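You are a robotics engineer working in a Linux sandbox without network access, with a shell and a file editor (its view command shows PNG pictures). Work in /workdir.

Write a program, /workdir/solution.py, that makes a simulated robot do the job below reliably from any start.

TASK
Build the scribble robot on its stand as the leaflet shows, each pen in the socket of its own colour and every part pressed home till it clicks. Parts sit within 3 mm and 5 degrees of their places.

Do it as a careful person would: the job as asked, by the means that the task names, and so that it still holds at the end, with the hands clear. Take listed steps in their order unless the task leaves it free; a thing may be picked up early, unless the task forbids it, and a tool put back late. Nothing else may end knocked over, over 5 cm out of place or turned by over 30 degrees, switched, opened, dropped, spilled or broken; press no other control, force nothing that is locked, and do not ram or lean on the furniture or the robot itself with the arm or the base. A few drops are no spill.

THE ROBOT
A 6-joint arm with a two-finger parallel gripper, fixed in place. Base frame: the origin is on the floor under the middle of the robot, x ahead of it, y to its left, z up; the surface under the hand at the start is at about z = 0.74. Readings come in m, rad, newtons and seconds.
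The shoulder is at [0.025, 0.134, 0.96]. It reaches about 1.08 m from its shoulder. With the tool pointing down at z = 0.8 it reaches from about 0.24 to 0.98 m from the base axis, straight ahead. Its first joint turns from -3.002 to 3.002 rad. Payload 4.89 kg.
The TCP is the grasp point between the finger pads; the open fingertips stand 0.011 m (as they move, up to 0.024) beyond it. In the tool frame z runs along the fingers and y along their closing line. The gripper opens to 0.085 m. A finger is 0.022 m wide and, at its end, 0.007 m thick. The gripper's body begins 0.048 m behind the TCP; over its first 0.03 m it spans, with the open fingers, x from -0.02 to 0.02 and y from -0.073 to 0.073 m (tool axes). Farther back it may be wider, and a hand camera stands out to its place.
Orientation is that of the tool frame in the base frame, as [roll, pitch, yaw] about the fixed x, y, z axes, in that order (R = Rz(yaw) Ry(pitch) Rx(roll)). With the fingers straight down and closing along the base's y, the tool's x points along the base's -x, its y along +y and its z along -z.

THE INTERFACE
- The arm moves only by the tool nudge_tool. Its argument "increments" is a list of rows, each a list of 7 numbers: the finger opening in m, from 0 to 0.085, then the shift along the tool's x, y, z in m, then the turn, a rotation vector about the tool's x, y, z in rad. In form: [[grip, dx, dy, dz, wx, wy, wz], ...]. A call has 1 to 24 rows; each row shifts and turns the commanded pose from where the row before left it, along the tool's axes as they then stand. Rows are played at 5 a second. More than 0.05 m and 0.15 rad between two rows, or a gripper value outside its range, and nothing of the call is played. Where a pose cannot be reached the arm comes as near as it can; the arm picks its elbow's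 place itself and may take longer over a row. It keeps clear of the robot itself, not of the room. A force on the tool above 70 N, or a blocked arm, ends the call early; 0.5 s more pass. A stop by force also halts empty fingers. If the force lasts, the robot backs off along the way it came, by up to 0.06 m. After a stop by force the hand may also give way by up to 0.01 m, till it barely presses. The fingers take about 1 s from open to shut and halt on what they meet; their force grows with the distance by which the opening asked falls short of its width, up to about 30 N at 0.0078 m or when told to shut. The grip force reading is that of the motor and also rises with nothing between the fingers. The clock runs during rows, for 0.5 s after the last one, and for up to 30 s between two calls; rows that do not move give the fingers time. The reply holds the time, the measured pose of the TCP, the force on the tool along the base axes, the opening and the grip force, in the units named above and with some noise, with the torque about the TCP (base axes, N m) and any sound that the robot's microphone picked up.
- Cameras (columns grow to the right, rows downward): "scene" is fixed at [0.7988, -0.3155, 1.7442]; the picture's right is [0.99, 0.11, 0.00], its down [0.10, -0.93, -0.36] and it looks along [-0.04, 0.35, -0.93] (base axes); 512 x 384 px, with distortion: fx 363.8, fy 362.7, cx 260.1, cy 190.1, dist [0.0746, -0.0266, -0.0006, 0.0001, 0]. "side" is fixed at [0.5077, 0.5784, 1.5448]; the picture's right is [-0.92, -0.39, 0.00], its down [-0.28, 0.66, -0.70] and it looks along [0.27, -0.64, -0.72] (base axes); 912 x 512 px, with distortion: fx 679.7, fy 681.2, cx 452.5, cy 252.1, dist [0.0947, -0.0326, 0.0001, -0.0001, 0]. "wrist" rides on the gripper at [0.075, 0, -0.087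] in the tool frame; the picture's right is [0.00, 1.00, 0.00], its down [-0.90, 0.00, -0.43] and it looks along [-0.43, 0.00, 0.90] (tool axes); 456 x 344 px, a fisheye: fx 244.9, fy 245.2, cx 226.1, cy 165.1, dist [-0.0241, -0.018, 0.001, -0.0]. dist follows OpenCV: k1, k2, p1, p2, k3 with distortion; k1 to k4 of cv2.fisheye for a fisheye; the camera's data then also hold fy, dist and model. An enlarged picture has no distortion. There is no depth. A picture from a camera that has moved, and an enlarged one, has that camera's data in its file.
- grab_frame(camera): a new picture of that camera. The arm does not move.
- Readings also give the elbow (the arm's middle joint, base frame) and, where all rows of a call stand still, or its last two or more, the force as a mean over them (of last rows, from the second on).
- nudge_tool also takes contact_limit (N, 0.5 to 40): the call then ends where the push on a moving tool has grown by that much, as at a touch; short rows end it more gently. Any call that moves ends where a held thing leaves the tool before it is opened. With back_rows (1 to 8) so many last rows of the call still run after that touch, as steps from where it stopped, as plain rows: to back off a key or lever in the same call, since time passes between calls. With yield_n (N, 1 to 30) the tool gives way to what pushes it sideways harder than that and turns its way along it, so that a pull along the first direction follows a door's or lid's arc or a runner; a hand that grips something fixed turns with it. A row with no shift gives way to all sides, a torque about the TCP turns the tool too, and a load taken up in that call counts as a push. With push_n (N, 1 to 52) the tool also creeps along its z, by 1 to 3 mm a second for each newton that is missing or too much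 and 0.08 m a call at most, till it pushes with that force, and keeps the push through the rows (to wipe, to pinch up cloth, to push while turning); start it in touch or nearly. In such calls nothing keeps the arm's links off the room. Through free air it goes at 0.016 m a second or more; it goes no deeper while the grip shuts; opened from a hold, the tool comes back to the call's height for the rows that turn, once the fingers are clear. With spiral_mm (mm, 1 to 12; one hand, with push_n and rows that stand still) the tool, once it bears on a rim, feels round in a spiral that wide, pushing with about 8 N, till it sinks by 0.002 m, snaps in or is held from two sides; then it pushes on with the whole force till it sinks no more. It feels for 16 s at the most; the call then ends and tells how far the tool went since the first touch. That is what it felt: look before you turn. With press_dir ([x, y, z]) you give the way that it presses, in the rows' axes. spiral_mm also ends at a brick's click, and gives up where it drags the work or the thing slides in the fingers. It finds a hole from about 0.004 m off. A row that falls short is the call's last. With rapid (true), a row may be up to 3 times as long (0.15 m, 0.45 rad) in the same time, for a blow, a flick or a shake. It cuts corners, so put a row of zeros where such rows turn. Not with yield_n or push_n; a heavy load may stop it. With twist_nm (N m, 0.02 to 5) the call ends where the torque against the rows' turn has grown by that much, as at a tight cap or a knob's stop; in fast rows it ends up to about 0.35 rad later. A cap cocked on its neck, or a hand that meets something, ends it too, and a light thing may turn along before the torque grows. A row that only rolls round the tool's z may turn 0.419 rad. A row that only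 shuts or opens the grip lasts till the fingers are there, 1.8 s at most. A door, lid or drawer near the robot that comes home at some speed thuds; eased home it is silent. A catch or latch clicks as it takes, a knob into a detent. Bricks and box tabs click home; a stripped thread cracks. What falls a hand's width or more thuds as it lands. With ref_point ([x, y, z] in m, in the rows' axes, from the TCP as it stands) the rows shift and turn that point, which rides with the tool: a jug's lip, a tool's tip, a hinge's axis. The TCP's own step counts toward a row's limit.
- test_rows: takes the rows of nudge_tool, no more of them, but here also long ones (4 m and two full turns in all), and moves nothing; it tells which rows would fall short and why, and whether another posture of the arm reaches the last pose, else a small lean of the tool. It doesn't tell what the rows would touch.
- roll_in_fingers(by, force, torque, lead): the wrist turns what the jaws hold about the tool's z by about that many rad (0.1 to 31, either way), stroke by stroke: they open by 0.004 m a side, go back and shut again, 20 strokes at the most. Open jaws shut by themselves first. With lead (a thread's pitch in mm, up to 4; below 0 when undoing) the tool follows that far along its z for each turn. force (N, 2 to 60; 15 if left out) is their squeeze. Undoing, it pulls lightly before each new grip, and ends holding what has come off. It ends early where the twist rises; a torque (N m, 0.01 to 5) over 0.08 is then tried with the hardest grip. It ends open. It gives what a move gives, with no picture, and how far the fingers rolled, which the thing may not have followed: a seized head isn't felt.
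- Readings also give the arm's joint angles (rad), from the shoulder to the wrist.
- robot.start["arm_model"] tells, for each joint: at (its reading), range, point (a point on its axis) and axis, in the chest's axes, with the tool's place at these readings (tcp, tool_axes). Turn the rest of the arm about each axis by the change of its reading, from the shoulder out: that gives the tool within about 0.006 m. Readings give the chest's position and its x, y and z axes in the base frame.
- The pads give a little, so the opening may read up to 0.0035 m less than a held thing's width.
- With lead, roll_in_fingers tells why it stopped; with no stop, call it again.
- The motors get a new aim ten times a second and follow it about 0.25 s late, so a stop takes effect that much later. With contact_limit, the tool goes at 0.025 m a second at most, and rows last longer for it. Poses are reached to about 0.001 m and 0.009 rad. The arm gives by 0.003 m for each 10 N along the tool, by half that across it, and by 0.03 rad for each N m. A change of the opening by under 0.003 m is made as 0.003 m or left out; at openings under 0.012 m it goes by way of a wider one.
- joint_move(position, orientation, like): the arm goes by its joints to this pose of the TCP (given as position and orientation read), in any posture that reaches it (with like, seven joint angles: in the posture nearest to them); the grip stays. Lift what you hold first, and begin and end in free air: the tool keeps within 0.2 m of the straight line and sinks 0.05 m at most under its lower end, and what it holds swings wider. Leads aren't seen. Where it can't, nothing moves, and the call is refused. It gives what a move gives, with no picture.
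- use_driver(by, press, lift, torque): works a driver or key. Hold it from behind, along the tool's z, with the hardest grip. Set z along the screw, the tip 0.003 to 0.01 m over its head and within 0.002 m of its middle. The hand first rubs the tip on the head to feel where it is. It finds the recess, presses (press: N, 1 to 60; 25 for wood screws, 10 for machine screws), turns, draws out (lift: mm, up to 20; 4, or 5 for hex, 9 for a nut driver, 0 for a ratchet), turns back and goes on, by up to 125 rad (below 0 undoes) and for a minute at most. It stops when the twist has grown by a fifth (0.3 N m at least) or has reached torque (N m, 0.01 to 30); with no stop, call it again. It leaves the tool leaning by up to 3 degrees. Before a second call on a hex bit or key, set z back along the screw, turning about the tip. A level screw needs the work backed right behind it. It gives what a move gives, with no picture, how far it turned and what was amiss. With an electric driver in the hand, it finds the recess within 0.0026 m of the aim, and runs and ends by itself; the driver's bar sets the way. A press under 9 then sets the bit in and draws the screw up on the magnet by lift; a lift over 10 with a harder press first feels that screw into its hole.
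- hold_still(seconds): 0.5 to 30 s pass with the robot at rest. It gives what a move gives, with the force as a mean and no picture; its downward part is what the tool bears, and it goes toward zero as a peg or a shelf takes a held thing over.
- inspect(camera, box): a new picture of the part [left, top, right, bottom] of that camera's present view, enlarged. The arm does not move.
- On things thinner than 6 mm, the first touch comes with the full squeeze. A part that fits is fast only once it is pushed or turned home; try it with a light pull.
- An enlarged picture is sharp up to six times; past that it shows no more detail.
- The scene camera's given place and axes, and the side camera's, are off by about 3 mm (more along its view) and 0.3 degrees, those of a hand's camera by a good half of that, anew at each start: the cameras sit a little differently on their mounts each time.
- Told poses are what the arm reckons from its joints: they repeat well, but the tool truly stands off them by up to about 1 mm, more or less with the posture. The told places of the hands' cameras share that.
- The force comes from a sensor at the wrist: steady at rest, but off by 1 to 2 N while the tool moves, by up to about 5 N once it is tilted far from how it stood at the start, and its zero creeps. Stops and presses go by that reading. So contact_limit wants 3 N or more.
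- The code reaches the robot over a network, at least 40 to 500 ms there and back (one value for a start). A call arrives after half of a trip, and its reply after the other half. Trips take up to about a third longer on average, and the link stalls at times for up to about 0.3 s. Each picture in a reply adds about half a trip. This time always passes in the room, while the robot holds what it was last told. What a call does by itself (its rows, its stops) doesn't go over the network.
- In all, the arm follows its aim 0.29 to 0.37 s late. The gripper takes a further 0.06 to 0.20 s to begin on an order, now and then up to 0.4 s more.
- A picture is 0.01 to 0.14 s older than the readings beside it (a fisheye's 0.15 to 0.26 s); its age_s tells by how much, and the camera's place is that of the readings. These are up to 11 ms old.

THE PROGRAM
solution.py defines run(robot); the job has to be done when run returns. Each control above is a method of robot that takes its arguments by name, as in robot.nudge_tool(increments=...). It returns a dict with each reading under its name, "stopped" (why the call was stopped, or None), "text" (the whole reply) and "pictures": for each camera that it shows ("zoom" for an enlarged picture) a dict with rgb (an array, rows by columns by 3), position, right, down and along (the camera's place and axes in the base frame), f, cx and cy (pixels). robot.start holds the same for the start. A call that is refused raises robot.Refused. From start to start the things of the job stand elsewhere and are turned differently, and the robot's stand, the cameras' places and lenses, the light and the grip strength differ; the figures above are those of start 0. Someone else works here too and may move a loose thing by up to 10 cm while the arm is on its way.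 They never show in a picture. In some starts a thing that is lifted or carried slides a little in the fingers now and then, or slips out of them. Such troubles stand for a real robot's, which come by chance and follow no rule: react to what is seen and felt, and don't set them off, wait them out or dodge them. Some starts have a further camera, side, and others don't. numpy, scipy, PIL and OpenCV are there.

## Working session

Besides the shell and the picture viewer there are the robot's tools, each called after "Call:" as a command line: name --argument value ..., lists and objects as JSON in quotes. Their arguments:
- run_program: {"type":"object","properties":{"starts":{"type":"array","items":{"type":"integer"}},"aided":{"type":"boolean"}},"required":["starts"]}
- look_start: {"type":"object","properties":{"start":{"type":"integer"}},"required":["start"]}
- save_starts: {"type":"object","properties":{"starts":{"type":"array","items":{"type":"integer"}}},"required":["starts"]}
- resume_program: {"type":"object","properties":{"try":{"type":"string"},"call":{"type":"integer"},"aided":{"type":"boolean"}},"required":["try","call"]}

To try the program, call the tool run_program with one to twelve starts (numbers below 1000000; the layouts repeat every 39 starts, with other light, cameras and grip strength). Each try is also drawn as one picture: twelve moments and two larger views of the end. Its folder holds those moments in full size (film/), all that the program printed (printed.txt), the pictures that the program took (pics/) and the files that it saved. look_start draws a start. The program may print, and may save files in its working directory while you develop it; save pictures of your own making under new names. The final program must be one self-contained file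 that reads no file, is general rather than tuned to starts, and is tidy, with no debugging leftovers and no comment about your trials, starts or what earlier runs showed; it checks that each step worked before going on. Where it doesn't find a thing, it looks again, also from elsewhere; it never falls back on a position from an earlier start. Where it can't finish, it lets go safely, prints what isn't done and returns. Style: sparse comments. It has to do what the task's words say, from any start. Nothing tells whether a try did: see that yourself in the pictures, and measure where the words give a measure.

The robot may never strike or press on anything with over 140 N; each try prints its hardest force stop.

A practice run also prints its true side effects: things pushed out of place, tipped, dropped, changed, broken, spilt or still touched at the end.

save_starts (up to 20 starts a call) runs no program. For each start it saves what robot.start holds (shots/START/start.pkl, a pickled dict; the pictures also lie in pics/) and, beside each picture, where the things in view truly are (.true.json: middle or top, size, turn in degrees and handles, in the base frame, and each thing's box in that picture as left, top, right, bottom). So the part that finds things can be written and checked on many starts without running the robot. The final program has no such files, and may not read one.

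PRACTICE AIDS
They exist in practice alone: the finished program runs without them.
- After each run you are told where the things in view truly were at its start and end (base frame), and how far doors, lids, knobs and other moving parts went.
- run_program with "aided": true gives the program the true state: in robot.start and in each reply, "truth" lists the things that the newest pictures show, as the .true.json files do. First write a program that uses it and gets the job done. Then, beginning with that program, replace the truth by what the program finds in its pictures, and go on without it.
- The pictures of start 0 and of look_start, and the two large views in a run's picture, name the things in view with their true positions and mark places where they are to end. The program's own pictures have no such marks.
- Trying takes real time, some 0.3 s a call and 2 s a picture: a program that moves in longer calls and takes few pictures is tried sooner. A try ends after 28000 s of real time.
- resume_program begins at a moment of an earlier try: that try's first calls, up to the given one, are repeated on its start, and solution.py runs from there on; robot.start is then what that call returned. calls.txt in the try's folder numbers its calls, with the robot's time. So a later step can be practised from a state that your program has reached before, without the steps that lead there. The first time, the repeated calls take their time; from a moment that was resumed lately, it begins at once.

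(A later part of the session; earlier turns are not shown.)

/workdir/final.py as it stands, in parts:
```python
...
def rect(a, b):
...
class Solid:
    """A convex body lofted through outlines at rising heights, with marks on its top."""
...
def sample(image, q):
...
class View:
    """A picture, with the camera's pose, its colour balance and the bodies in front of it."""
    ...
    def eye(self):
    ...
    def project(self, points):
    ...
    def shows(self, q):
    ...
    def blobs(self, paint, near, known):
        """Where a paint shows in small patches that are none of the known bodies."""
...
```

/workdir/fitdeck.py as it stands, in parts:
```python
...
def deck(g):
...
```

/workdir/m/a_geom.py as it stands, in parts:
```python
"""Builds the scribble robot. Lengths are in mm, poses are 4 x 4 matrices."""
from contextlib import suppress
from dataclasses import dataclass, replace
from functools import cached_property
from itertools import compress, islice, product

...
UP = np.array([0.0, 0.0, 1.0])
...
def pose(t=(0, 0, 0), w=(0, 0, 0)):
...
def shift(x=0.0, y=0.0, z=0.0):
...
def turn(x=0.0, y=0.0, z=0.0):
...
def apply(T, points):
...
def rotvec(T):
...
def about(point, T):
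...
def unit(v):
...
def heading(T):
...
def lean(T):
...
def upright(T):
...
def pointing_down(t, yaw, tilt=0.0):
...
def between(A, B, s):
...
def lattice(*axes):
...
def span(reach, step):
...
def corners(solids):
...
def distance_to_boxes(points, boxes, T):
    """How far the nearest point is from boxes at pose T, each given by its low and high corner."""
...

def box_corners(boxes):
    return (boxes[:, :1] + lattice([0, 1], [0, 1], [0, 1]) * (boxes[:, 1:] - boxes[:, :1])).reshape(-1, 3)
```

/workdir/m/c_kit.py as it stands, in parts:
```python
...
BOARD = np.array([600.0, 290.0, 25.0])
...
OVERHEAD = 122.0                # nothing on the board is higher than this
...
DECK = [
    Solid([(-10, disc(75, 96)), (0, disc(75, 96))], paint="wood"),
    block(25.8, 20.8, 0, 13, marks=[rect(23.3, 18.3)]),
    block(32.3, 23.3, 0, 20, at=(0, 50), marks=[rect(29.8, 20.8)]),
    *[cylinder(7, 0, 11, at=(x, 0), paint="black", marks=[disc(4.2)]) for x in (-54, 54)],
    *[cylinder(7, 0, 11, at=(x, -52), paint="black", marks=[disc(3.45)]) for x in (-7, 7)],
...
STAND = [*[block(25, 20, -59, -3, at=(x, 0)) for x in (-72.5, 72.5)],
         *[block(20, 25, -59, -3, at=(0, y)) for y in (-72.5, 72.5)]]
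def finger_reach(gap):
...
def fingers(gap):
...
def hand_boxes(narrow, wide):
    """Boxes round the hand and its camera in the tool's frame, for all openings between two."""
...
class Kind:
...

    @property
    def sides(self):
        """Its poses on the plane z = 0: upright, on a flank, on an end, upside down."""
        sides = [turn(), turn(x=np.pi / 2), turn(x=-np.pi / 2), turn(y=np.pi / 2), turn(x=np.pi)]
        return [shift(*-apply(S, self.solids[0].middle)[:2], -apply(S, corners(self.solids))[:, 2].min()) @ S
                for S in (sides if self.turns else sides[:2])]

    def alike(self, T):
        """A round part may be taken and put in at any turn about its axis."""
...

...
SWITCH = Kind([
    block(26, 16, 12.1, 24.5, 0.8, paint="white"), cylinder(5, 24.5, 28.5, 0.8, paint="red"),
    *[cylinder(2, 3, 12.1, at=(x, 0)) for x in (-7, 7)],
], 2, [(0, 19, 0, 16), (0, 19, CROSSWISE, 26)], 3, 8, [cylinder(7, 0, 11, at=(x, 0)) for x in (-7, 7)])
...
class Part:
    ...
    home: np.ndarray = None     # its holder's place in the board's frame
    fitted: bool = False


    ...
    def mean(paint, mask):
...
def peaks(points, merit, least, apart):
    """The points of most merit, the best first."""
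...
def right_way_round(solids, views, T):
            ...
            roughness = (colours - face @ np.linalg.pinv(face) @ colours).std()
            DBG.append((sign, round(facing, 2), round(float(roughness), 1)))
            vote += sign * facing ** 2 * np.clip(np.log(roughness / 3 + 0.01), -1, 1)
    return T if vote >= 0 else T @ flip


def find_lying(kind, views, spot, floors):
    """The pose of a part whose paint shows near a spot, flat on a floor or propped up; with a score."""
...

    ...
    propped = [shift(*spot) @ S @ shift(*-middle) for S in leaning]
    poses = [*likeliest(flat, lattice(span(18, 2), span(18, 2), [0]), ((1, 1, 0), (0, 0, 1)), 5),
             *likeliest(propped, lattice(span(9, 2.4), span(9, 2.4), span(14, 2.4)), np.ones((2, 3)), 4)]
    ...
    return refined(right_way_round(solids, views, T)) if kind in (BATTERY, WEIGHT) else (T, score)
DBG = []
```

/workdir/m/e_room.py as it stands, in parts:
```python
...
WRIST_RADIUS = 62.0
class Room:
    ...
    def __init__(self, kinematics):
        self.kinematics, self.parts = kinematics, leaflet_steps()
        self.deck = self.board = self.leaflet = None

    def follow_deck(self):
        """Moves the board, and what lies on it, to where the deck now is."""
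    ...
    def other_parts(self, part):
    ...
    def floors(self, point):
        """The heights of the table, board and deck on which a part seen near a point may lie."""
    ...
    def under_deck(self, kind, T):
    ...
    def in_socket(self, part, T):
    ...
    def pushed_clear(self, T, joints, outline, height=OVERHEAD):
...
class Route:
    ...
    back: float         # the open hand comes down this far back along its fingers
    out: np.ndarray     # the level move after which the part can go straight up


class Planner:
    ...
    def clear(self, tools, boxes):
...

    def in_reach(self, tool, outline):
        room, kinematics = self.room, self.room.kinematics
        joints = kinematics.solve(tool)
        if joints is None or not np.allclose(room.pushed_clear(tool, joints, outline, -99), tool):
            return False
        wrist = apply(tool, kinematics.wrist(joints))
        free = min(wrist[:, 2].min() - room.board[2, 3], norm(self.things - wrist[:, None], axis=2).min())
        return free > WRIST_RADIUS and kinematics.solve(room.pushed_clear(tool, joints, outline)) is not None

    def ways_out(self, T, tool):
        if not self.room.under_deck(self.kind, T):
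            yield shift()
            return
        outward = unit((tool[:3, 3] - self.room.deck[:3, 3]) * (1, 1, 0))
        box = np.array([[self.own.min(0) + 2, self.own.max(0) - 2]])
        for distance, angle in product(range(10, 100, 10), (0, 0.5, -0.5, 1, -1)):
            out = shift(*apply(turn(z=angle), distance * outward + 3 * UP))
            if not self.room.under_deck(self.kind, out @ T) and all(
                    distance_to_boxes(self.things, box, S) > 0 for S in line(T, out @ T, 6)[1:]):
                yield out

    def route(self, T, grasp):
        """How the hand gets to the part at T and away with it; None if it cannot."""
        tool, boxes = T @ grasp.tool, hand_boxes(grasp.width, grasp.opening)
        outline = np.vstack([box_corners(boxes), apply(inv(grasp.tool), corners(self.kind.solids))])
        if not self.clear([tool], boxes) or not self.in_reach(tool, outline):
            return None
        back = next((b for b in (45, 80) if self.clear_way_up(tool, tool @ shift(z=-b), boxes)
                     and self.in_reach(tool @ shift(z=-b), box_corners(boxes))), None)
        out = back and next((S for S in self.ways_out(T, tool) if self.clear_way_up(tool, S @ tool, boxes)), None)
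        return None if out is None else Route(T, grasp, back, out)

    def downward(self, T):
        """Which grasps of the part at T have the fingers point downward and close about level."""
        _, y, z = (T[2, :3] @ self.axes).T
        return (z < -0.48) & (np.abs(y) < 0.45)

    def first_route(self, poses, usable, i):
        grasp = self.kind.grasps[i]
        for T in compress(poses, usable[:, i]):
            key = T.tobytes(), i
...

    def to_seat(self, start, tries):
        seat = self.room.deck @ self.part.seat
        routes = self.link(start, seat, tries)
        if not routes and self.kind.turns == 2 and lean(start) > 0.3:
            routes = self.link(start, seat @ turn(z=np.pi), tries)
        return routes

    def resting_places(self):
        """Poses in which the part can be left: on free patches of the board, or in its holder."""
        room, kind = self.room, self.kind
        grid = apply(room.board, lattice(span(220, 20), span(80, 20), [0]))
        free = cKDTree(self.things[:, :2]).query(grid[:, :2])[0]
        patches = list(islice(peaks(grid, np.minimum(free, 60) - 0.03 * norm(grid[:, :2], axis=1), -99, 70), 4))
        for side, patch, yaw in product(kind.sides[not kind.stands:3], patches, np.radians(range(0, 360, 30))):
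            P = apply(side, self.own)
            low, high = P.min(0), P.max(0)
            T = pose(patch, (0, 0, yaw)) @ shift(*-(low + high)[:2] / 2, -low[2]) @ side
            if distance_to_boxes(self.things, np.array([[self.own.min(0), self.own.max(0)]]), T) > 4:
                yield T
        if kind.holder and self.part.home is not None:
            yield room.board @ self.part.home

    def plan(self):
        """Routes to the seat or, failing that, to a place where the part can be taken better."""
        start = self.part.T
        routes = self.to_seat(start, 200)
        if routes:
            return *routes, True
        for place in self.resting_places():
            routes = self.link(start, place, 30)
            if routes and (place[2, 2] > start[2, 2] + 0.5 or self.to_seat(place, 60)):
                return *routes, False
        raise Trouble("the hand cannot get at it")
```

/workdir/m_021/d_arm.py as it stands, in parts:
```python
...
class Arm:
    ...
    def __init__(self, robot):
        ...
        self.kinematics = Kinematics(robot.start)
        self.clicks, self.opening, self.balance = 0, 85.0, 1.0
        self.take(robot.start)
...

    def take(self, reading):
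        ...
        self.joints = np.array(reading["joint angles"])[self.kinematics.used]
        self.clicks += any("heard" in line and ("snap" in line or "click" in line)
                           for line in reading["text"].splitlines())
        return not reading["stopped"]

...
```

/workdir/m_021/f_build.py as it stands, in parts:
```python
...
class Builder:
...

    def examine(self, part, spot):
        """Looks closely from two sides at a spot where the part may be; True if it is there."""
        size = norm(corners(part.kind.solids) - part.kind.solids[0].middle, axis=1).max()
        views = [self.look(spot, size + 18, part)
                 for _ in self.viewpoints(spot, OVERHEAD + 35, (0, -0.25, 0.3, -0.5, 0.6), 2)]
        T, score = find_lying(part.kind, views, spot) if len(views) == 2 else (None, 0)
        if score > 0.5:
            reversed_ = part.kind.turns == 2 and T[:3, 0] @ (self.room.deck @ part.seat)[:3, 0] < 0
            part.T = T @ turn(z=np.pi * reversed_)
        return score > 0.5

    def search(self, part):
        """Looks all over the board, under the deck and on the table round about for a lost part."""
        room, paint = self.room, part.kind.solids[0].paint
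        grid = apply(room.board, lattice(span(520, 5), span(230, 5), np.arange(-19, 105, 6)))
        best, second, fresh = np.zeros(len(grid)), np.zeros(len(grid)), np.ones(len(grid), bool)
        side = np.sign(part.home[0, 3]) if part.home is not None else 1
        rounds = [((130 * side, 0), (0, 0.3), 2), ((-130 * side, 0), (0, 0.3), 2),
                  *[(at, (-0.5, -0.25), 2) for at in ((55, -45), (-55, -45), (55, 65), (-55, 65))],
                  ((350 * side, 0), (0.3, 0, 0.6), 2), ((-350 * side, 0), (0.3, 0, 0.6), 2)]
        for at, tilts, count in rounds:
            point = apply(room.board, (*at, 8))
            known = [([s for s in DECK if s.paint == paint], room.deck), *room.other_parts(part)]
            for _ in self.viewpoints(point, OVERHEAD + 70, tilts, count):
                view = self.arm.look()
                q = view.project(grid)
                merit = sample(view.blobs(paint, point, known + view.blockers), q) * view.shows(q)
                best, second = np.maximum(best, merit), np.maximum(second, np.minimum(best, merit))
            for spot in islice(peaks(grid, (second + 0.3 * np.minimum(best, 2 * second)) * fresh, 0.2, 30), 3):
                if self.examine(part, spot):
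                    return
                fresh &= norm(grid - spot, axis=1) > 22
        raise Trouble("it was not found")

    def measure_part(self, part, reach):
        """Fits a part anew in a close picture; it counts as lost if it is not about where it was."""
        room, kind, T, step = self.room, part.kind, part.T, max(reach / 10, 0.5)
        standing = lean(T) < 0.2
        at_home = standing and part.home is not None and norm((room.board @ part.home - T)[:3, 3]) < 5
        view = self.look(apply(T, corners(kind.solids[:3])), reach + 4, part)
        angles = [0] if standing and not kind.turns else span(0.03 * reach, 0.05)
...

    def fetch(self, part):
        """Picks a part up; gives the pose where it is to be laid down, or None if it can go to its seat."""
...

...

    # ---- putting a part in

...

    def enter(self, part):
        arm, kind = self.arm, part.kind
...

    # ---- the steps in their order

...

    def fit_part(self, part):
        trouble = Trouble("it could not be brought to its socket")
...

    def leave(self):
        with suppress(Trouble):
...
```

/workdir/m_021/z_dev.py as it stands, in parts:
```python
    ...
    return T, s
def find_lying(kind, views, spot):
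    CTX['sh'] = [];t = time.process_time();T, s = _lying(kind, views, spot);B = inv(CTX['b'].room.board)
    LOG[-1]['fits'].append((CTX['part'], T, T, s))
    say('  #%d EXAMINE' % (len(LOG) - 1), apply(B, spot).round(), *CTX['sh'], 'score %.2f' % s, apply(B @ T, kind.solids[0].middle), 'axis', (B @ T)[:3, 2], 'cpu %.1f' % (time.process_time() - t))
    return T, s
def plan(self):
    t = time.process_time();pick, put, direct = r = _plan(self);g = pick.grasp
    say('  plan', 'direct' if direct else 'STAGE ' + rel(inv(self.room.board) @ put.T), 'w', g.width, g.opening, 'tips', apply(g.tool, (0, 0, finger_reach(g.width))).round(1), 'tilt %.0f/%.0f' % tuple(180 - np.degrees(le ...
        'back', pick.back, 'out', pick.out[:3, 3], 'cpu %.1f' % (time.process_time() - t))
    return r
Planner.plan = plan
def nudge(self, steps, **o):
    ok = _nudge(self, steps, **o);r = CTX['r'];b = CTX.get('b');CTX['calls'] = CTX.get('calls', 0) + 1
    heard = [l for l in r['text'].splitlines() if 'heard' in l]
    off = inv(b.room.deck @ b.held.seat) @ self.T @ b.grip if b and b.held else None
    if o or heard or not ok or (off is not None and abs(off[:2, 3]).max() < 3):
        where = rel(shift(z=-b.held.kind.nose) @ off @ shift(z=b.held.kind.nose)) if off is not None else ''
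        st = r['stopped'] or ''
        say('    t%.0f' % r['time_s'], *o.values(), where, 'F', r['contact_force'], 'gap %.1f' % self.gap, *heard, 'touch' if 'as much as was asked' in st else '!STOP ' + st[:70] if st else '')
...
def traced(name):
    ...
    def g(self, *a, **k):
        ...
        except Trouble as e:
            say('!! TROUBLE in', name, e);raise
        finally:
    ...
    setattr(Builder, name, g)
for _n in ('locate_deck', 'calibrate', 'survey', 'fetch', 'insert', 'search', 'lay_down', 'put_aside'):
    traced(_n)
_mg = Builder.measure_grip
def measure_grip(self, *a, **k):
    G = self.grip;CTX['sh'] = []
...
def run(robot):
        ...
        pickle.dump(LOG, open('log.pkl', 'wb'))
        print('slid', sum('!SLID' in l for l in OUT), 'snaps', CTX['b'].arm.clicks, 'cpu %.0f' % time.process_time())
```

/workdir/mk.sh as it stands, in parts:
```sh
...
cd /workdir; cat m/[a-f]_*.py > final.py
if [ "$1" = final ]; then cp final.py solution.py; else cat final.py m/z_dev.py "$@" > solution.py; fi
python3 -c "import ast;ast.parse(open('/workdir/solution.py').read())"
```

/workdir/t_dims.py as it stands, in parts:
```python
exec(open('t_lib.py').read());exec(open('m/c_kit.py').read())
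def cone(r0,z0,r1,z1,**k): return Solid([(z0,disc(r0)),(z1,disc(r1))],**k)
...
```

View /workdir/v/a.png

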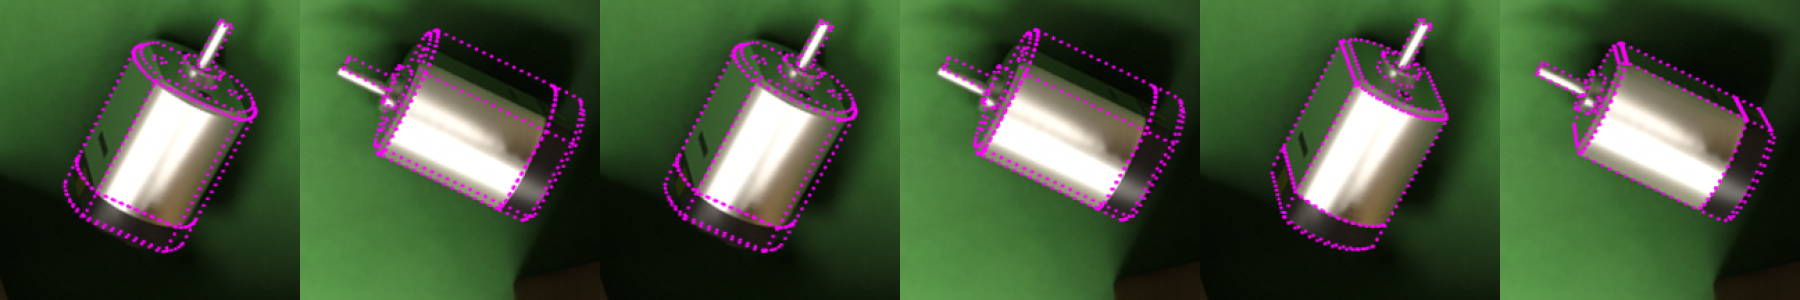

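```bash
cd /workdir; python3 - <<'E'
def sub(f,a,b,n=1):
    s=open(f).read();assert s.count(a)>=1,(f,a);open(f,'w').write(s.replace(a,b) if n==0 else s.replace(a,b,n))
def cut(f,a,b,new):
    s=open(f).read();i=s.index(a);j=s.index(b,i) if b else len(s);open(f,'w').write(s[:i]+new+s[j:])
sub('m/c_kit.py','((1, 1, 0), (0, 0, 1)), 5)','((1, 1, 0), (0, 0, 1)), 10)')
sub('m/c_kit.py','''            DBG.append((sign, round(facing, 2), round(float(roughness), 1)))
''','')
sub('m/c_kit.py','DBG = []\n','')
sub('t_ex.py','def one','DBG=[]\ndef one')
sub('m/c_kit.py','''    @property
    def sides(self):''','''    @property
    def rim(self):
        """How far it has to rise to come out of its holder."""
        return max([0, *(solid.corners[:, 2].max() - self.nose for solid in self.holder)])

    @cached_property
    def sides(self):''')
sub('m/c_kit.py','''    fitted: bool = False
''','''    examined: bool = False      # its pose comes from a close look from several sides
    fitted: bool = False
''')
sub('m/a_geom.py','''def box_corners''','''def distance_to_solids(points, solids, T):
    P = apply(inv(T), points)
    return min((P[norm(P - s.middle, axis=1) < s.radius + 5] @ s.normals.T - s.offsets).max(1).min(initial=5)
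               for s in solids)


def box_corners''')

cut('m/e_room.py','    def in_reach(','    def downward','''    def in_reach(self, tool, outline):
        room, kinematics = self.room, self.room.kinematics
        joints = kinematics.solve(tool)
        if joints is None or not np.allclose(room.pushed_clear(tool, joints, outline, -99), tool):
            return False
        wrist = apply(tool, kinematics.wrist(joints))
        free = min(wrist[:, 2].min() - room.board[2, 3], norm(self.things - wrist[:, None], axis=2).min())
        return free > WRIST_RADIUS and kinematics.solve(room.pushed_clear(tool, joints, outline)) is not None

    def way_in(self, tool, boxes):
        """How far back along its fingers the hand comes down to get to a pose; None if it cannot."""
        outline = box_corners(boxes)
        if self.clear([tool], boxes) and self.in_reach(tool, outline):
            for back in (45, 25, 80):
                start = tool @ shift(z=-back)
                if self.clear_way_up(tool, start, boxes) and self.in_reach(start, outline):
                    return back
        return None

    def slides_freely(self, T, way, give):
        gaps = [distance_to_solids(self.things, self.kind.solids, S) for S in line(T, shift(*way) @ T, 4)]
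        return min(gaps) > min(gaps[0], 0) - give

    def ways_out(self, T, tool):
        if not self.room.under_deck(self.kind, T):
            yield np.zeros(3)
            return
        outward = unit((tool[:3, 3] - self.room.deck[:3, 3]) * (1, 1, 0))
        for distance, angle in product(range(10, 100, 10), (0, 0.5, -0.5, 1, -1)):
            out = apply(turn(z=angle), distance * outward + 3 * UP)
            if not self.room.under_deck(self.kind, shift(*out) @ T) and self.slides_freely(T, out, 0.5):
                yield out

    def route(self, T, grasp):
        """How the hand gets to the part at T and away with it; None if it cannot."""
        tool, boxes = T @ grasp.tool, hand_boxes(grasp.width, grasp.opening)
        back = self.way_in(tool, boxes)
        for out in self.ways_out(T, tool) if back else ():
            if self.clear_way_up(tool, shift(*out) @ tool, boxes):
                return Route(T, grasp, back, out)
        return None

''')
sub('m/e_room.py','''    out: np.ndarray     # the level move after which the part can go straight up
''','''    out: np.ndarray     # the level shift after which the part can go straight up
''')
cut('m/e_room.py','    def to_seat(',None,'''    def to_seat(self, start, tries):
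        seat, lying = self.room.deck @ self.part.seat, lean(start) > 0.3
        if lying and self.kind.stands:
            return None
        routes = self.link(start, seat, tries)
        if not routes and lying and self.kind.turns == 2:
            routes = self.link(start, seat @ turn(z=np.pi), tries)
        return routes

    def resting_places(self, sides):
        """Poses in which the part can be left: on free patches of the board, or in its holder."""
        room, kind = self.room, self.kind
        grid = apply(room.board, lattice(span(220, 20), span(80, 20), [0]))
        free = cKDTree(self.things[:, :2]).query(grid[:, :2])[0]
        patches = list(islice(peaks(grid, np.minimum(free, 60) - 0.03 * norm(grid[:, :2], axis=1), -99, 70), 4))
        for side, patch, yaw in product(sides, patches, np.radians(range(0, 360, 30))):
            T = pose(patch, (0, 0, yaw)) @ shift(*-apply(side, self.own).mean(0)[:2]) @ side
            if distance_to_solids(self.things, kind.solids, T) > 4:
                yield T
        if kind.holder and self.part.home is not None:
            yield room.board @ self.part.home

    def plan(self):
        """Routes to the seat or, failing that, to a place where the part can be taken better."""
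        start, kind, last_resort = self.part.T, self.kind, None
        routes = self.to_seat(start, 200)
        if routes:
            return *routes, True
        for place in self.resting_places(kind.sides[not kind.stands:]):
            upturned = kind.stands and place[2, 2] > start[2, 2] + 0.5
            if not last_resort or upturned or not kind.stands or lean(place) < 0.3:
                routes = self.link(start, place, 30)
                if routes and (upturned or self.to_seat(place, 60)):
                    return *routes, False
                last_resort = last_resort or routes
        return last_resort and (*last_resort, False)

    def pushes(self):
        """Level shifts of the part, with the tool's tilt; the first ones leave it with most room."""
        room, own, found = self.room, apply(self.part.T, self.own), []
        standing = cKDTree(self.things[self.things[:, 2] > own[:, 2].min() + 2, :2])
        for angle, length in product(np.radians(np.arange(0, 360, 30) + 30 * self.room.chance()), (20, 35, 50, 80)):
            way = apply(turn(z=angle), (length, 0, 0))
            before, after = (np.abs(apply(inv(room.board), own.mean(0) + s * way)[:2]) for s in (0, 1))
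            if (after < np.maximum(before, BOARD[:2] / 2 - 40)).all() and self.slides_freely(self.part.T, way, 2.5):
                merit = np.minimum(standing.query((own + way)[:, :2])[0], 45).mean()
                merit -= after @ (0.05, 0.15) + 0.12 * length + 0.05 * norm((own.mean(0) + way)[:2])
                found += [(merit - 12 * abs(tilt), way, tilt) for tilt in span(1, 0.35)]
        return [f[1:] for f in sorted(found, key=lambda f: -f[0])]

    def push(self):
        """Where the shut fingers start, how they get there, and the shift that they give the part."""
        T, boxes = self.part.T, hand_boxes(0, 0)
        own = apply(T, self.own)
        middles = [own.mean(0), *(apply(T, s.middle) for s in self.kind.solids if s.radius > 12 and len(own) > 1)]
        for way, tilt in self.pushes():
            ahead = unit(way)
            if self.kind is SWITCH and ahead @ T[:3, 2] < -0.6:     # that would be on its button
                continue
            for middle, quarter, high in product(middles, range(4), (False, True)):
                z = max(own[:, 2].min() + 2, high * middle[2] - 3) + 11 * abs(np.sin(tilt))
                tool = pointing_down((*middle[:2], z), np.arctan2(way[1], way[0]) + quarter * np.pi / 2, tilt)
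                tool = tool @ shift(z=-finger_reach(0))
                while distance_to_boxes(own, boxes, tool) < 2:
                    tool = shift(*-1.5 * ahead) @ tool
                end = shift(*way + 2 * ahead) @ tool
                if distance_to_boxes(own, boxes, shift(*4 * ahead) @ tool) < 0.5 and self.clear(line(tool, end, 6), boxes):
                    back = self.way_in(end, boxes) and self.way_in(tool, boxes)
                    if back and all(distance_to_boxes(own, boxes, S) > 0.5 for S in line(tool, tool @ shift(z=-back), 6)):
                        return tool, end, back, self.way_in(end, boxes)
        raise Trouble("the hand cannot get at it")
''')
sub('m/e_room.py','''        self.deck = self.board = self.leaflet = None
''','''        self.deck = self.board = self.leaflet = None
        self.chance = np.random.default_rng(0).random
''')

cut('m/f_build.py','    def examine(','    def measure_grip','''    def examine(self, part, spot):
        """Looks closely from three sides at a spot where the part may be; gives its pose and a score."""
        size = norm(corners(part.kind.solids) - part.kind.solids[0].middle, axis=1).max()
        views = [self.look(spot, size + 18, part)
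                 for _ in self.viewpoints(spot, OVERHEAD + 35, (0, -0.25, 0.3, -0.5, 0.6), 3)]
        if len(views) < 2:
            return None, 0.0
        T, score = find_lying(part.kind, views, spot, self.room.floors(spot))
        if part.kind.turns == 2 and T[:3, 0] @ (self.room.deck @ part.seat)[:3, 0] < 0:
            T = T @ turn(z=np.pi)
        return T, score

    def sightings(self, part):
        """Spots with the part's paint: on the board, under the deck and on the table round about."""
        room, paint = self.room, part.kind.solids[0].paint
        grid = apply(room.board, lattice(span(520, 5), span(230, 5), np.arange(-19, 105, 6)))
        best, second, fresh = np.zeros(len(grid)), np.zeros(len(grid)), np.ones(len(grid), bool)
        known = [([s for s in DECK if s.paint == paint] + STAND, room.deck), *room.other_parts(part)]
        side = np.sign(part.home[0, 3]) if part.home is not None else 1
        rounds = [*[((x * side, 0), (0, 0.3)) for x in (130, -130)],
                  *[(at, (-0.5, -0.25)) for at in ((55, -45), (-55, -45), (55, 65), (-55, 65))],
                  *[((x * side, 0), (0.3, 0, 0.6)) for x in (350, -350)]]
        for at, tilts in rounds:
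            point = apply(room.board, (*at, 8))
            for _ in self.viewpoints(point, OVERHEAD + 70, tilts, 2):
                view = self.arm.look()
                q = view.project(grid)
                merit = sample(view.blobs(paint, point, known + view.blockers), q) * view.shows(q)
                best, second = np.maximum(best, merit), np.maximum(second, np.minimum(best, merit))
            for spot in islice(peaks(grid, (second + 0.3 * np.minimum(best, 2 * second)) * fresh, 0.2, 30), 3):
                yield spot
                fresh &= norm(grid - spot, axis=1) > 22

    def search(self, part, likely=None):
        """Finds a lost part, or one that has just been left at about a pose."""
        first = [] if likely is None else [apply(likely, part.kind.solids[0].middle)]
        part.T, best = None, 0.45
        for spot in chain(first, self.sightings(part)):
            T, score = self.examine(part, spot)
            if score > best:
                part.T, part.examined, best = T, True, score
            if score > 0.62:
                break
        if part.T is None:
            raise Trouble("it was not found")

    def measure_part(self, part, reach):
        """Fits a part anew in a close picture; False if it is not about where it was."""
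        room, kind, T, step = self.room, part.kind, part.T, max(reach / 10, 0.5)
        standing = lean(T) < 0.2
        at_home = standing and part.home is not None and norm((room.board @ part.home - T)[:3, 3]) < 5
        view = self.look(apply(T, corners(kind.solids[:3])), reach + 4, part)
        angles = [0] if standing and not kind.turns else span(0.03 * reach, 0.05)
        poses = [about(apply(T, kind.solids[0].middle), turn(z=a)) @ T for a in angles]
        T, score = match([view], kind.solids, poses, lattice(span(reach, step), span(reach, step), [0]), step)
        T, _ = match([view], kind.solids, [T], lattice(span(1.5, 0.25), span(1.5, 0.25), [0]), 0.25, False)
        play = kind.play if standing else 0.003
        sigma = 2, 2, 0.15, play, play, 0.1 if len(angles) > 1 else 1e-4
        T, share = fit([view], kind.solids, T, sigma, 1.0 if play > 0.01 else 0.5, shift(*T[:3, 3]))
        if min(score, share) < 0.4:
            return False
        part.T = T
        if at_home:
            part.home = inv(room.board) @ upright(T)
        return True

''')
cut('m/f_build.py','    def fetch(','    # ---- putting a part in','''    def pick_up(self, part, route):
        arm, grasp = self.arm, route.grasp
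        self.travel(route.T @ grasp.tool @ shift(z=-route.back), grasp.opening, down=True)
        part.T, self.grasp = route.T, grasp
        seen = self.measure_part(part, 3) or part.examined
        T, tool, part.T = part.T, part.T @ grasp.tool, None
        if not seen:
            raise Trouble("it is not where it was seen")
        if not (arm.move(tool @ shift(z=-20)) and arm.move(tool, contact_limit=5)):
            if norm((arm.T - tool)[:3, 3]) > 2.5:
                self.let_go(route.back)
                raise Trouble("the fingers met something")
            arm.move(shift(z=1) @ arm.aim)
        arm.jaws(0)
        if not -3.6 < arm.gap - grasp.width < 2:
            self.let_go(route.back)
            raise Trouble("the fingers did not close on it")
        self.held, self.grip = part, inv(arm.T) @ T
        self.measure_grip()
        if not self.room.in_socket(part, T):
            way = route.out * UP, route.out, route.out + (part.kind.rim + 10) * UP
            if not self.move(*[shift(*step) @ arm.aim for step in way], contact_limit=12):
                self.move(tool, contact_limit=5)
                self.let_go(route.back)
                raise Trouble("it did not come free")

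    def let_go(self, back=45):
        """Opens the fingers and draws back; gives the pose in which the part was left."""
        T = self.arm.T @ self.grip if self.held else None
        self.held = None
        self.arm.jaws(self.grasp.opening)
        self.arm.move(self.arm.aim @ shift(z=-back))
        return T

    def lay_down(self, part, place, back=45):
        self.travel(place @ inv(self.grip))
        self.measure_grip()
        self.move(shift(z=part.kind.rim * (lean(place) < 0.2) + 10) @ place @ inv(self.grip), speed=22)
        self.move(shift(z=-3) @ place @ inv(self.grip), contact_limit=4)
        self.search(part, self.let_go(back))

    def put_aside(self, part):
        """Leaves the held part in its holder or on the board, wherever the present grip allows."""
        planner, grasp, kind = Planner(self.room, part), replace(self.grasp, tool=inv(self.grip)), part.kind
        places = [T for place in planner.resting_places(kind.sides[not kind.stands:]) for T in kind.alike(place)]
        places.sort(key=lambda T: round((T @ grasp.tool)[2, 2], 1))
        self.lay_down(part, next((T for T in places if planner.route(T, grasp)), places[0]))

    def push_free(self, part):
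        """Slides a part that cannot be gripped to where there is more room."""
        arm = self.arm
        start, end, back, away = Planner(self.room, part).push()
        self.travel(start @ shift(z=-back), 0, down=True)
        T, part.T = part.T, None
        if arm.move(start, contact_limit=4):
            arm.move(end, speed=3, contact_limit=6)
            T = shift(*(arm.T - start)[:2, 3]) @ T
            arm.move(between(arm.aim, start, min(1, 1.5 / (norm((arm.aim - start)[:3, 3]) + 1e-3))))
        arm.move(arm.aim @ shift(z=-max(back, away)))
        self.search(part, T)

''')
cut('m/f_build.py','    def enter(','    # ---- the steps in their order','''    def press(self, force, depth):
        self.move(shift(z=-depth) @ self.arm.aim, speed=3, contact_limit=max(force - max(self.arm.force[2], 0), 3))

    def enter(self, part):
        arm, kind = self.arm, part.kind
        socket = apply(self.room.deck @ part.seat, (0, 0, kind.nose + kind.depth))
        self.travel(self.over_seat(kind.depth + 6))
        if not self.measure_deck(socket, 70, 6):
            raise Trouble("the deck is not where it was seen")
        self.measure_grip()
        arm.clicked = False
        for attempt, aside in enumerate((0, 0, 1, -1, 1j, -1j, 2, -2)):
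            self.move(self.over_seat(kind.depth + 6), speed=22, rest=2)
            self.measure_deck(socket, 60, 2)
            self.measure_grip()
            aside *= np.exp(1j * heading(arm.T))
            self.steer(shift(aside.real, aside.imag) @ self.over_seat(kind.depth + 3))
            self.move(shift(z=-kind.depth - 5) @ arm.aim, contact_limit=4)
            for force in (8, 13)[:attempt + 1]:
                if self.height() > kind.depth - 3:
                    self.press(force, 7)
            if self.height() < kind.depth - 3:
                return
            self.move(shift(z=8) @ arm.aim, speed=8)
        raise Trouble("it did not enter its socket")

    def insert(self, part):
        """Presses the part home. A slanting hand would press askew, so that only sets it in."""
        arm, room, slanting = self.arm, self.room, False
        if not room.in_socket(part, arm.T @ self.grip):
            self.enter(part)
            slanting = lean(arm.T) < np.pi - 0.35
        for force in (13, 19, 25, 31, 38):
            if not arm.clicked and not (slanting and self.height() < part.kind.depth / 2):
                self.press(force, max(self.height(), 0) + 5 + force / 2.5)
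        if arm.clicked:
            self.let_go()
            return self.check(part)
        self.measure_grip()
        if room.in_socket(part, arm.T @ self.grip):
            part.T, part.examined = self.let_go(), True
        if self.held or not slanting:
            raise Trouble("it did not click")

    def check(self, part):
        """A part that has clicked counts as fitted unless it is seen away from its seat."""
        room, middle = self.room, part.kind.solids[0].middle
        part.T, part.fitted = room.deck @ part.seat, True
        if not self.measure_part(part, 2):
            self.locate_deck()
            seat = apply(room.deck @ part.seat, middle)
            T, score = self.examine(part, seat)
            if score > 0.62 and norm(apply(T, middle) - seat) > 5:
                part.T, part.examined, part.fitted = T, True, False
                raise Trouble("it is not in its place")

''')
cut('m/f_build.py','    def fit_part(','    def leave','''    def advance(self, part):
        """Takes the part one step nearer to its seat."""
        room = self.room
        if self.held:
            return self.insert(part)
        if part.T is None:
            self.search(part)
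        plan = Planner(room, part).plan()
        if plan and not part.examined:
            pick = plan[0]
            self.travel(pick.T @ pick.grasp.tool @ shift(z=-pick.back), pick.grasp.width + 30)
            if not self.measure_part(part, 10):
                part.T = None
                raise Trouble("it is not where it was seen")
            plan = Planner(room, part).plan()
        if not plan:
            return self.push_free(part)
        pick, put, direct = plan
        if direct:
            part.seat = inv(room.deck) @ put.T
        self.pick_up(part, pick)
        return self.insert(part) if direct else self.lay_down(part, put.T, put.back)

    def fit_part(self, part):
        troubles, self.arm.clicked = Counter(), False
        for _ in range(20):
            try:
                self.advance(part)
            except Trouble as trouble:
                troubles[str(trouble)] += 1
                if troubles[str(trouble)] > 4:
                    raise
                print(f"{part.name}: {trouble}; trying again")
                moved = self.locate_deck()
                if self.held and not moved:
                    with suppress(Trouble):
                        self.put_aside(part)
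            if part.fitted:
                return
        raise Trouble("it could not be brought to its socket")

''')
sub('m/a_geom.py','from contextlib import suppress\n','from collections import Counter\nfrom contextlib import suppress\n')
sub('m/a_geom.py','import compress,','import chain, compress,')
sub('m/d_arm.py','self.clicks, self.opening, self.balance = 0, 85.0, 1.0','self.clicked, self.opening, self.balance = False, 85.0, 1.0')
sub('m/d_arm.py','''        self.clicks += any("heard" in line and ("snap" in line or "click" in line)
                           for line in reading["text"].splitlines())''','''        self.clicked |= any("heard" in line and ("snap" in line or "click" in line)
                            for line in reading["text"].splitlines())''')
# dev
sub('m/z_dev.py','def find_lying(kind, views, spot):','def find_lying(kind, views, spot, floors):')
sub('m/z_dev.py','_lying(kind, views, spot);','_lying(kind, views, spot, floors);')
sub('m/z_dev.py',"apply(B, spot).round(), *CTX['sh'], 'score","apply(B, spot).round(), 'n', len(views), 'low %.1f' % apply(B @ T, corners(kind.solids))[:, 2].min(), 'score")
sub('m/z_dev.py',"t = time.process_time();pick, put, direct = r = _plan(self);g = pick.grasp","t = time.process_time();r = _plan(self)\n    if not r: return say('  NOPLAN cpu %.1f' % (time.process_time() - t))\n    pick, put, direct = r;g = pick.grasp")
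sub('m/z_dev.py',"pick.out[:3, 3]","pick.out")
sub('m/z_dev.py',"Planner.plan = plan\n","""Planner.plan = plan
_push = Planner.push
def push(self):
    t = time.process_time();r = _push(self);B = inv(self.room.board)
    say('  PUSH tips', apply(B @ r[0], (0, 0, 24.3)).round(), 'to', apply(B @ r[1], (0, 0, 24.3)).round(), 'tilt %.0f' % (180 - np.degrees(lean(r[0]))), 'cpu %.1f' % (time.process_time() - t))
    return r
Planner.push = push
""")
sub('m/z_dev.py',"'fetch', 'insert', 'search', 'lay_down', 'put_aside'","'advance', 'insert', 'search', 'lay_down', 'put_aside', 'push_free'")
sub('m/z_dev.py',"CTX['b'].arm.clicks","sum('heard' in l and 'snap' in l for l in OUT)")
sub('m/z_dev.py',"say('!! TROUBLE in', name, e);raise","if not hasattr(e, 'said'): say('!! TROUBLE in', name, e);e.said = 1\n            raise")
E
cat > m/y_drop.py <<'E'
DROP_P=float(0.6)
RNG=np.random.default_rng(0);DROPPED={}
_nudge2=Arm.nudge
def nudge2(self,steps,**o):
    b=CTX.get('b');f=sys._getframe(1);names=[]
    while f: names.append(f.f_code.co_name);f=f.f_back
    if b and b.held and 'travel' in names and not o:
        mode=DROPPED.setdefault(b.held.name,RNG.choice(['none','lift','cross'],p=[1-DROP_P,DROP_P*.55,DROP_P*.45]))
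        side=norm(sum(S[:2,3] for S in steps))>40
        if mode=='lift' or mode=='cross' and side and len(steps)>5:
            DROPPED[b.held.name]='none'
            k=int(RNG.integers(0,max(1,len(steps)-(4 if side else 0))*(.7 if side else 1)+1))
            rows=[[(0 if i<k else (self.gap+6)/1000),*(S[:3,3]/1000).tolist(),*rotvec(S).tolist()] for i,S in enumerate((steps+[np.eye(4)]*2)[:k+2])]
            self.take(self.robot.nudge_tool(increments=rows));say('  DROPPED',b.held.name,mode,'at row',k,'of',len(steps))
            self.take(self.robot.nudge_tool(increments=[[(self.gap+6)/1000]+[0]*6]));self.jaws(0)
            return False
    return _nudge2(self,steps,**o)
Arm.nudge=nudge2
_run2=_run
def _run(robot):
    global RNG
    RNG=np.random.default_rng(int(np.sum(robot.start['pictures']['scene']['rgb'])))
    builder=Builder(robot);builder.prepare()
    import io,contextlib
    for part in builder.room.parts:
        try:
            with contextlib.redirect_stdout(io.StringIO()): builder.fit_part(part)
        except Trouble as e:
            print('FAILED',part.name,e);say('FAILED',part.name,e);builder.leave();robot.grab_frame(camera='scene')
            if part.name=='motor' or 'deck' in str(e): break
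    builder.leave();print('dropped',sum('DROPPED' in l for l in OUT),'troubles',sum('!! TROUBLE' in l for l in OUT))
E
./mk.sh m/y_drop.py
cat > t_why2.py <<'E'
exec(open('t_why.py').read().split("if __name__=='__main__':\n  for a")[0])
def one(a):
    room,p,L,i=room_of(a);pl=Planner(room,p);t=time.time();r=pl.plan();B=inv(room.board)
    if r: o='direct' if r[2] else 'STAGE lean %.0f->%.0f'%(np.degrees(lean(p.T)),np.degrees(lean(r[1].T)));o+=' tilt %d/%d'%(tilt(r[0]),tilt(r[1]))
    else:
        try: s,e,b,_=pl.push();o='noplan PUSH %s %s tilt %.0f'%(apply(B@s,(0,0,24.3)).round(),apply(B@e,(0,0,24.3)).round(),180-np.degrees(lean(s)))
        except Trouble: o='FAIL'
    return '%s %s %s %s %.0fs'%(a,p.name,apply(B@p.T,p.kind.solids[0].middle).round(),o,time.time()-t)
if __name__=='__main__':
    from multiprocessing import Pool
    with Pool(2) as P:
        for txt in P.imap(one,sys.argv[1:]): print(txt,flush=True)
E
export OMP_NUM_THREADS=1 OPENBLAS_NUM_THREADS=1; python3 t_plan.py 0 8 17; python3 t_why2.py 021_2:32 021_4:40 021_4:112 021_4:141 021_7:32 021_26:108 021_26:135 021_29:66 021_29:109 021_32:56 021_25:79 021_2:99 021_26:32 021_2:67
```

```text
0 0/16 0/12 15/13 0/12 0/12 0/26 0/82 0/82 0/82 0/82 0.64 [824.  12.] 1.1s
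8 0/16 0/12 10/13 0/12 0/12 0/26 0/82 0/82 0/82 0/82 0.62 [782. -92.] 0.7s
17 0/16 0/12 10/13 0/12 0/12 0/26 0/82 0/82 0/82 0/82 0.56 [ 786. -104.] 0.8s
021_2:32 weight [ 52. -12.  65.] STAGE lean 176->180 tilt 23/20 8s
021_4:40 switch [89. -8.  8.] STAGE lean 91->90 tilt 59/60 5s
021_4:112 purple pen [-224.  136.    9.] FAIL 48s
021_4:141 green pen [ 49. 108.   9.] noplan PUSH [146. 124.   5.] [124. 122.   5.] tilt 20 12s
021_7:32 switch [234.  37.   9.] noplan PUSH [264.  56.   6.] [233.  35.   6.] tilt 20 15s
021_26:108 purple pen [-54.  98.   2.] noplan PUSH [-101.   11.    7.] [-85.  45.   7.] tilt 20 37s
021_26:135 green pen [-138.  203.  -16.] FAIL 95s
021_29:66 battery [85. 71. 14.] noplan PUSH [112.  31.  11.] [91. 62. 11.] tilt 0 11s
021_29:109 green pen [-92.  92.   3.] FAIL 84s
021_32:56 first lamp [ 53. -12.  67.] noplan PUSH [82. -9. 62.] [ 45. -12.  62.] tilt 0 8s
021_25:79 first lamp [-135.  153.  -18.] FAIL 8s
021_2:99 battery [113.  19.   9.] STAGE lean 90->0 tilt 45/45 0s
021_26:32 weight [256. -97.   6.] STAGE lean 90->90 tilt 20/20 1s
021_2:67 first lamp [-126.   25.    7.] STAGE lean 90->90 tilt 10/10 4s
```

```bash
cd /workdir; python3 - <<'E'
import pickle,cv2,numpy as np
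from mont import mont
ims=[]
for n in (1,8,18,36):
    L=pickle.load(open(f'runs/020_start{n}/log.pkl','rb'))
    ims.append(L[0]['pic']['rgb'][...,::-1])
for n in (1,8,18,36):
    ims.append(cv2.resize(pickle.load(open(f'shots/{n}/start.pkl','rb'))['pictures']['scene']['rgb'][...,::-1],(456,344)))
cv2.imwrite('v/a.png',mont(ims,4))
E
```

```text
(no output)
```

View /workdir/v/a.png

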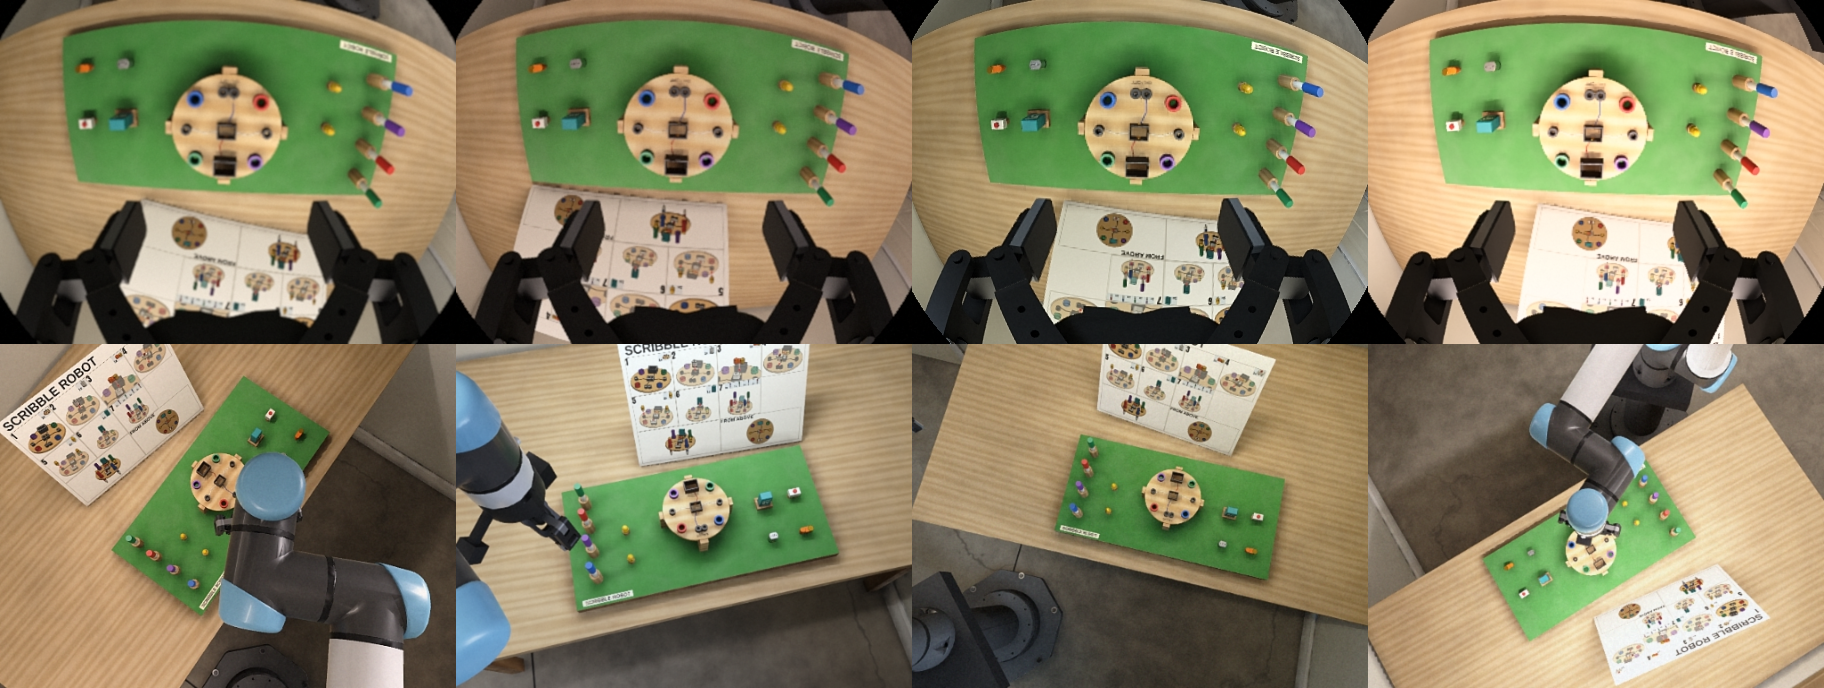

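```bash
cd /workdir; cat > t_leaf.py <<'E'
exec(open('t_ex.py').read().split("DBG=[]")[0])
def sheet(d,h=265): return [Solid([(0,rect(420,2)+(0,1)),(h,rect(420,2)+(0,1+d))],paint='white')]
ims=[]
for n,c,y in ((36,(828,216),-54),(27,(899,254),-48)):
    s=pickle.load(open(f'shots/{n}/start.pkl','rb'));T=pose((*c,740),(0,0,np.radians(y)))@shift(y=-96.5)
    V=[View(p) for k,p in s['pictures'].items() if k!='wrist']
    print(n,[(d,round(match(V,sheet(d),[T@turn(z=a) for a in span(.02,.01)],lattice(span(8,2),span(8,2),[0]),2,False)[1],2)) for d in range(60,170,10)])
    for v in V[:1]: ims.append(overlay(v,[(sheet(118),T)],1.6))
cv2.imwrite('v/a.png',mont(ims,2))
E
python3 t_leaf.py
```

```text
36 [(60, 0.55), (70, 0.58), (80, 0.55), (90, 0.56), (100, 0.6), (110, 0.63), (120, 0.62), (130, 0.62), (140, 0.72), (150, 0.75), (160, 0.71)]
27 [(60, 0.52), (70, 0.53), (80, 0.52), (90, 0.51), (100, 0.55), (110, 0.56), (120, 0.55), (130, 0.61), (140, 0.67), (150, 0.72), (160, 0.7)]
```

View /workdir/v/a.png

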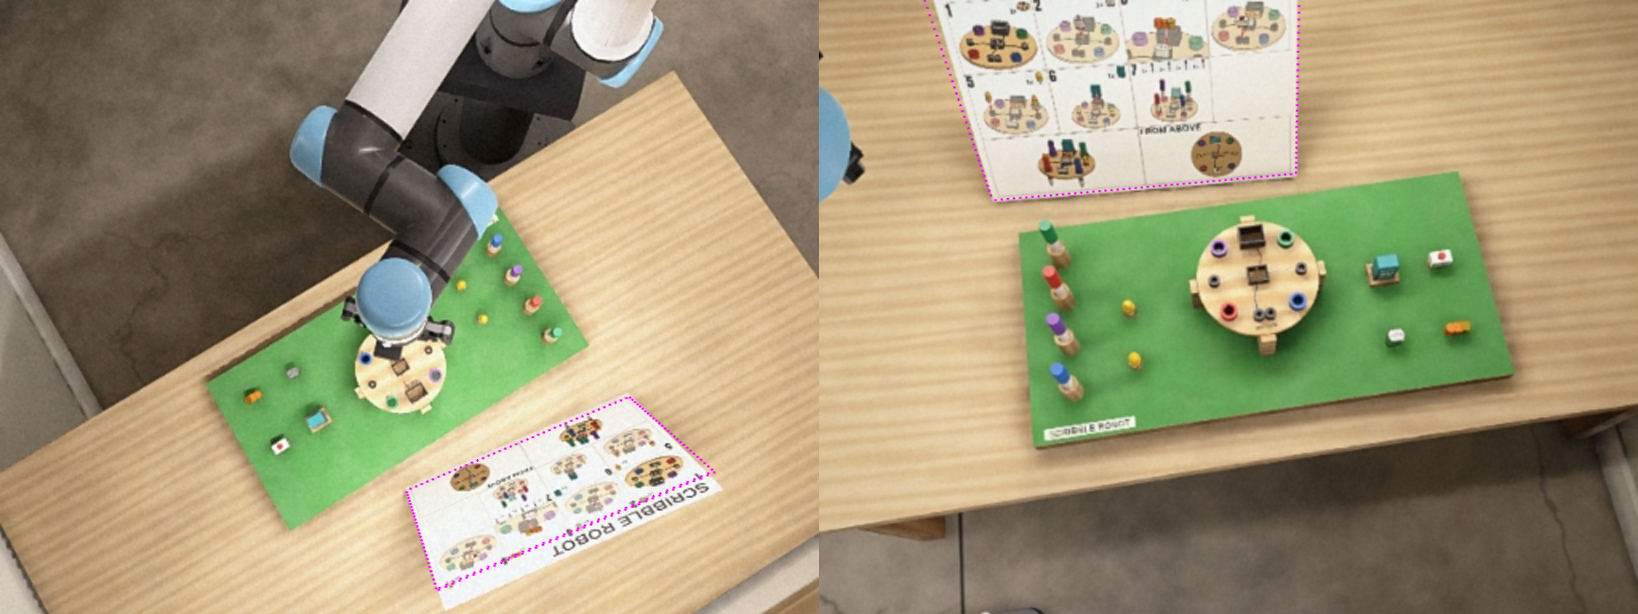

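```bash
cd /workdir; cat > t_leaf.py <<'E'
exec(open('t_ex.py').read().split("DBG=[]")[0])
LEAF=[Solid([(0,rect(420,2)),(265,rect(420,2)+(0,151))],paint='white')]
def find(V,board):
    poses=[board@pose((0,220,-25),(0,0,a)) for a in span(.3,.04)]
    T,s=match(V,LEAF,poses,lattice(span(200,8),span(80,8),[0])@board[:3,:3].T,8)
    return match(V,LEAF,[T@turn(z=a) for a in span(.04,.01)],lattice(span(10,2),span(10,2),[0]),3)
for r in sorted(glob.glob('runs/020_*'))+sorted(glob.glob('runs/021_*')):
    n=int(r.split('start')[1]);L=pickle.load(open(r+'/log.pkl','rb'));l=L[0];B=next(x['board'] for x in L if x['board'] is not None)
    s=pickle.load(open(f'shots/{n}/start.pkl','rb'));o=[];bal=L[10]['balance']
    for V in ([View(l['pic'],l['T'],bal,[(fingers(85),l['tool'])])],[View(s['pictures']['scene'])]):
        t=time.time();T,sc=find(V,B);R=inv(B)@T;o.append('%.2f u %.0f v %.0f yaw %.0f near %.0f'%(sc,R[0,3],R[1,3],np.degrees(heading(R)),R[1,3]-210*abs(R[1,0])))
    print(n,*o,'%.1f'%(time.time()-t),sep=' | ')
E
python3 t_leaf.py
```

```text
1 | 0.43 u 37 v 159 yaw 1 near 157 | 0.64 u -47 v 235 yaw -13 near 189 | 0.2
14 | 0.47 u 44 v 160 yaw -0 near 160 | 0.80 u 49 v 243 yaw 18 near 179 | 0.2
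18 | 0.42 u 20 v 160 yaw 0 near 160 | 0.56 u -71 v 219 yaw -7 near 191 | 0.2
19 | 0.43 u 67 v 159 yaw -1 near 155 | 0.54 u 16 v 236 yaw -13 near 188 | 0.2
20 | 0.46 u -100 v 166 yaw 5 near 149 | 0.53 u -96 v 217 yaw 3 near 205 | 0.2
21 | 0.42 u 11 v 159 yaw -0 near 159 | 0.73 u 48 v 231 yaw 3 near 220 | 0.2
22 | 0.43 u 20 v 160 yaw -0 near 160 | 0.74 u -64 v 212 yaw -5 near 193 | 0.2
23 | 0.44 u -27 v 158 yaw 1 near 156 | 0.42 u -31 v 219 yaw 2 near 211 | 0.1
28 | 0.43 u 33 v 160 yaw -0 near 160 | 0.77 u 56 v 228 yaw 1 near 226 | 0.2
36 | 0.43 u -13 v 157 yaw 0 near 157 | 0.77 u -105 v 213 yaw -9 near 182 | 0.2
8 | 0.38 u 37 v 164 yaw 2 near 156 | 0.55 u 112 v 185 yaw -3 near 175 | 0.2
9 | 0.43 u 15 v 219 yaw 14 near 169 | 0.53 u 14 v 225 yaw 14 near 175 | 0.2
2 | 0.44 u 38 v 217 yaw -13 near 169 | 0.61 u 37 v 223 yaw -14 near 171 | 0.2
25 | 0.48 u -59 v 162 yaw 2 near 153 | 0.81 u -51 v 196 yaw 3 near 186 | 0.2
26 | 0.42 u -11 v 159 yaw -0 near 159 | 0.74 u 23 v 216 yaw -5 near 199 | 0.2
29 | 0.42 u 114 v 160 yaw 0 near 160 | 0.71 u 117 v 180 yaw -1 near 178 | 0.2
32 | 0.50 u -127 v 160 yaw 0 near 160 | 0.54 u -125 v 212 yaw -7 near 187 | 0.1
4 | 0.45 u 0 v 159 yaw -0 near 159 | 0.72 u 19 v 222 yaw 2 near 214 | 0.2
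5 | 0.38 u 30 v 162 yaw -2 near 153 | 0.79 u 84 v 208 yaw 5 near 189 | 0.2
7 | 0.47 u -73 v 224 yaw 15 near 168 | 0.73 u -72 v 215 yaw 15 near 161 | 0.2
```

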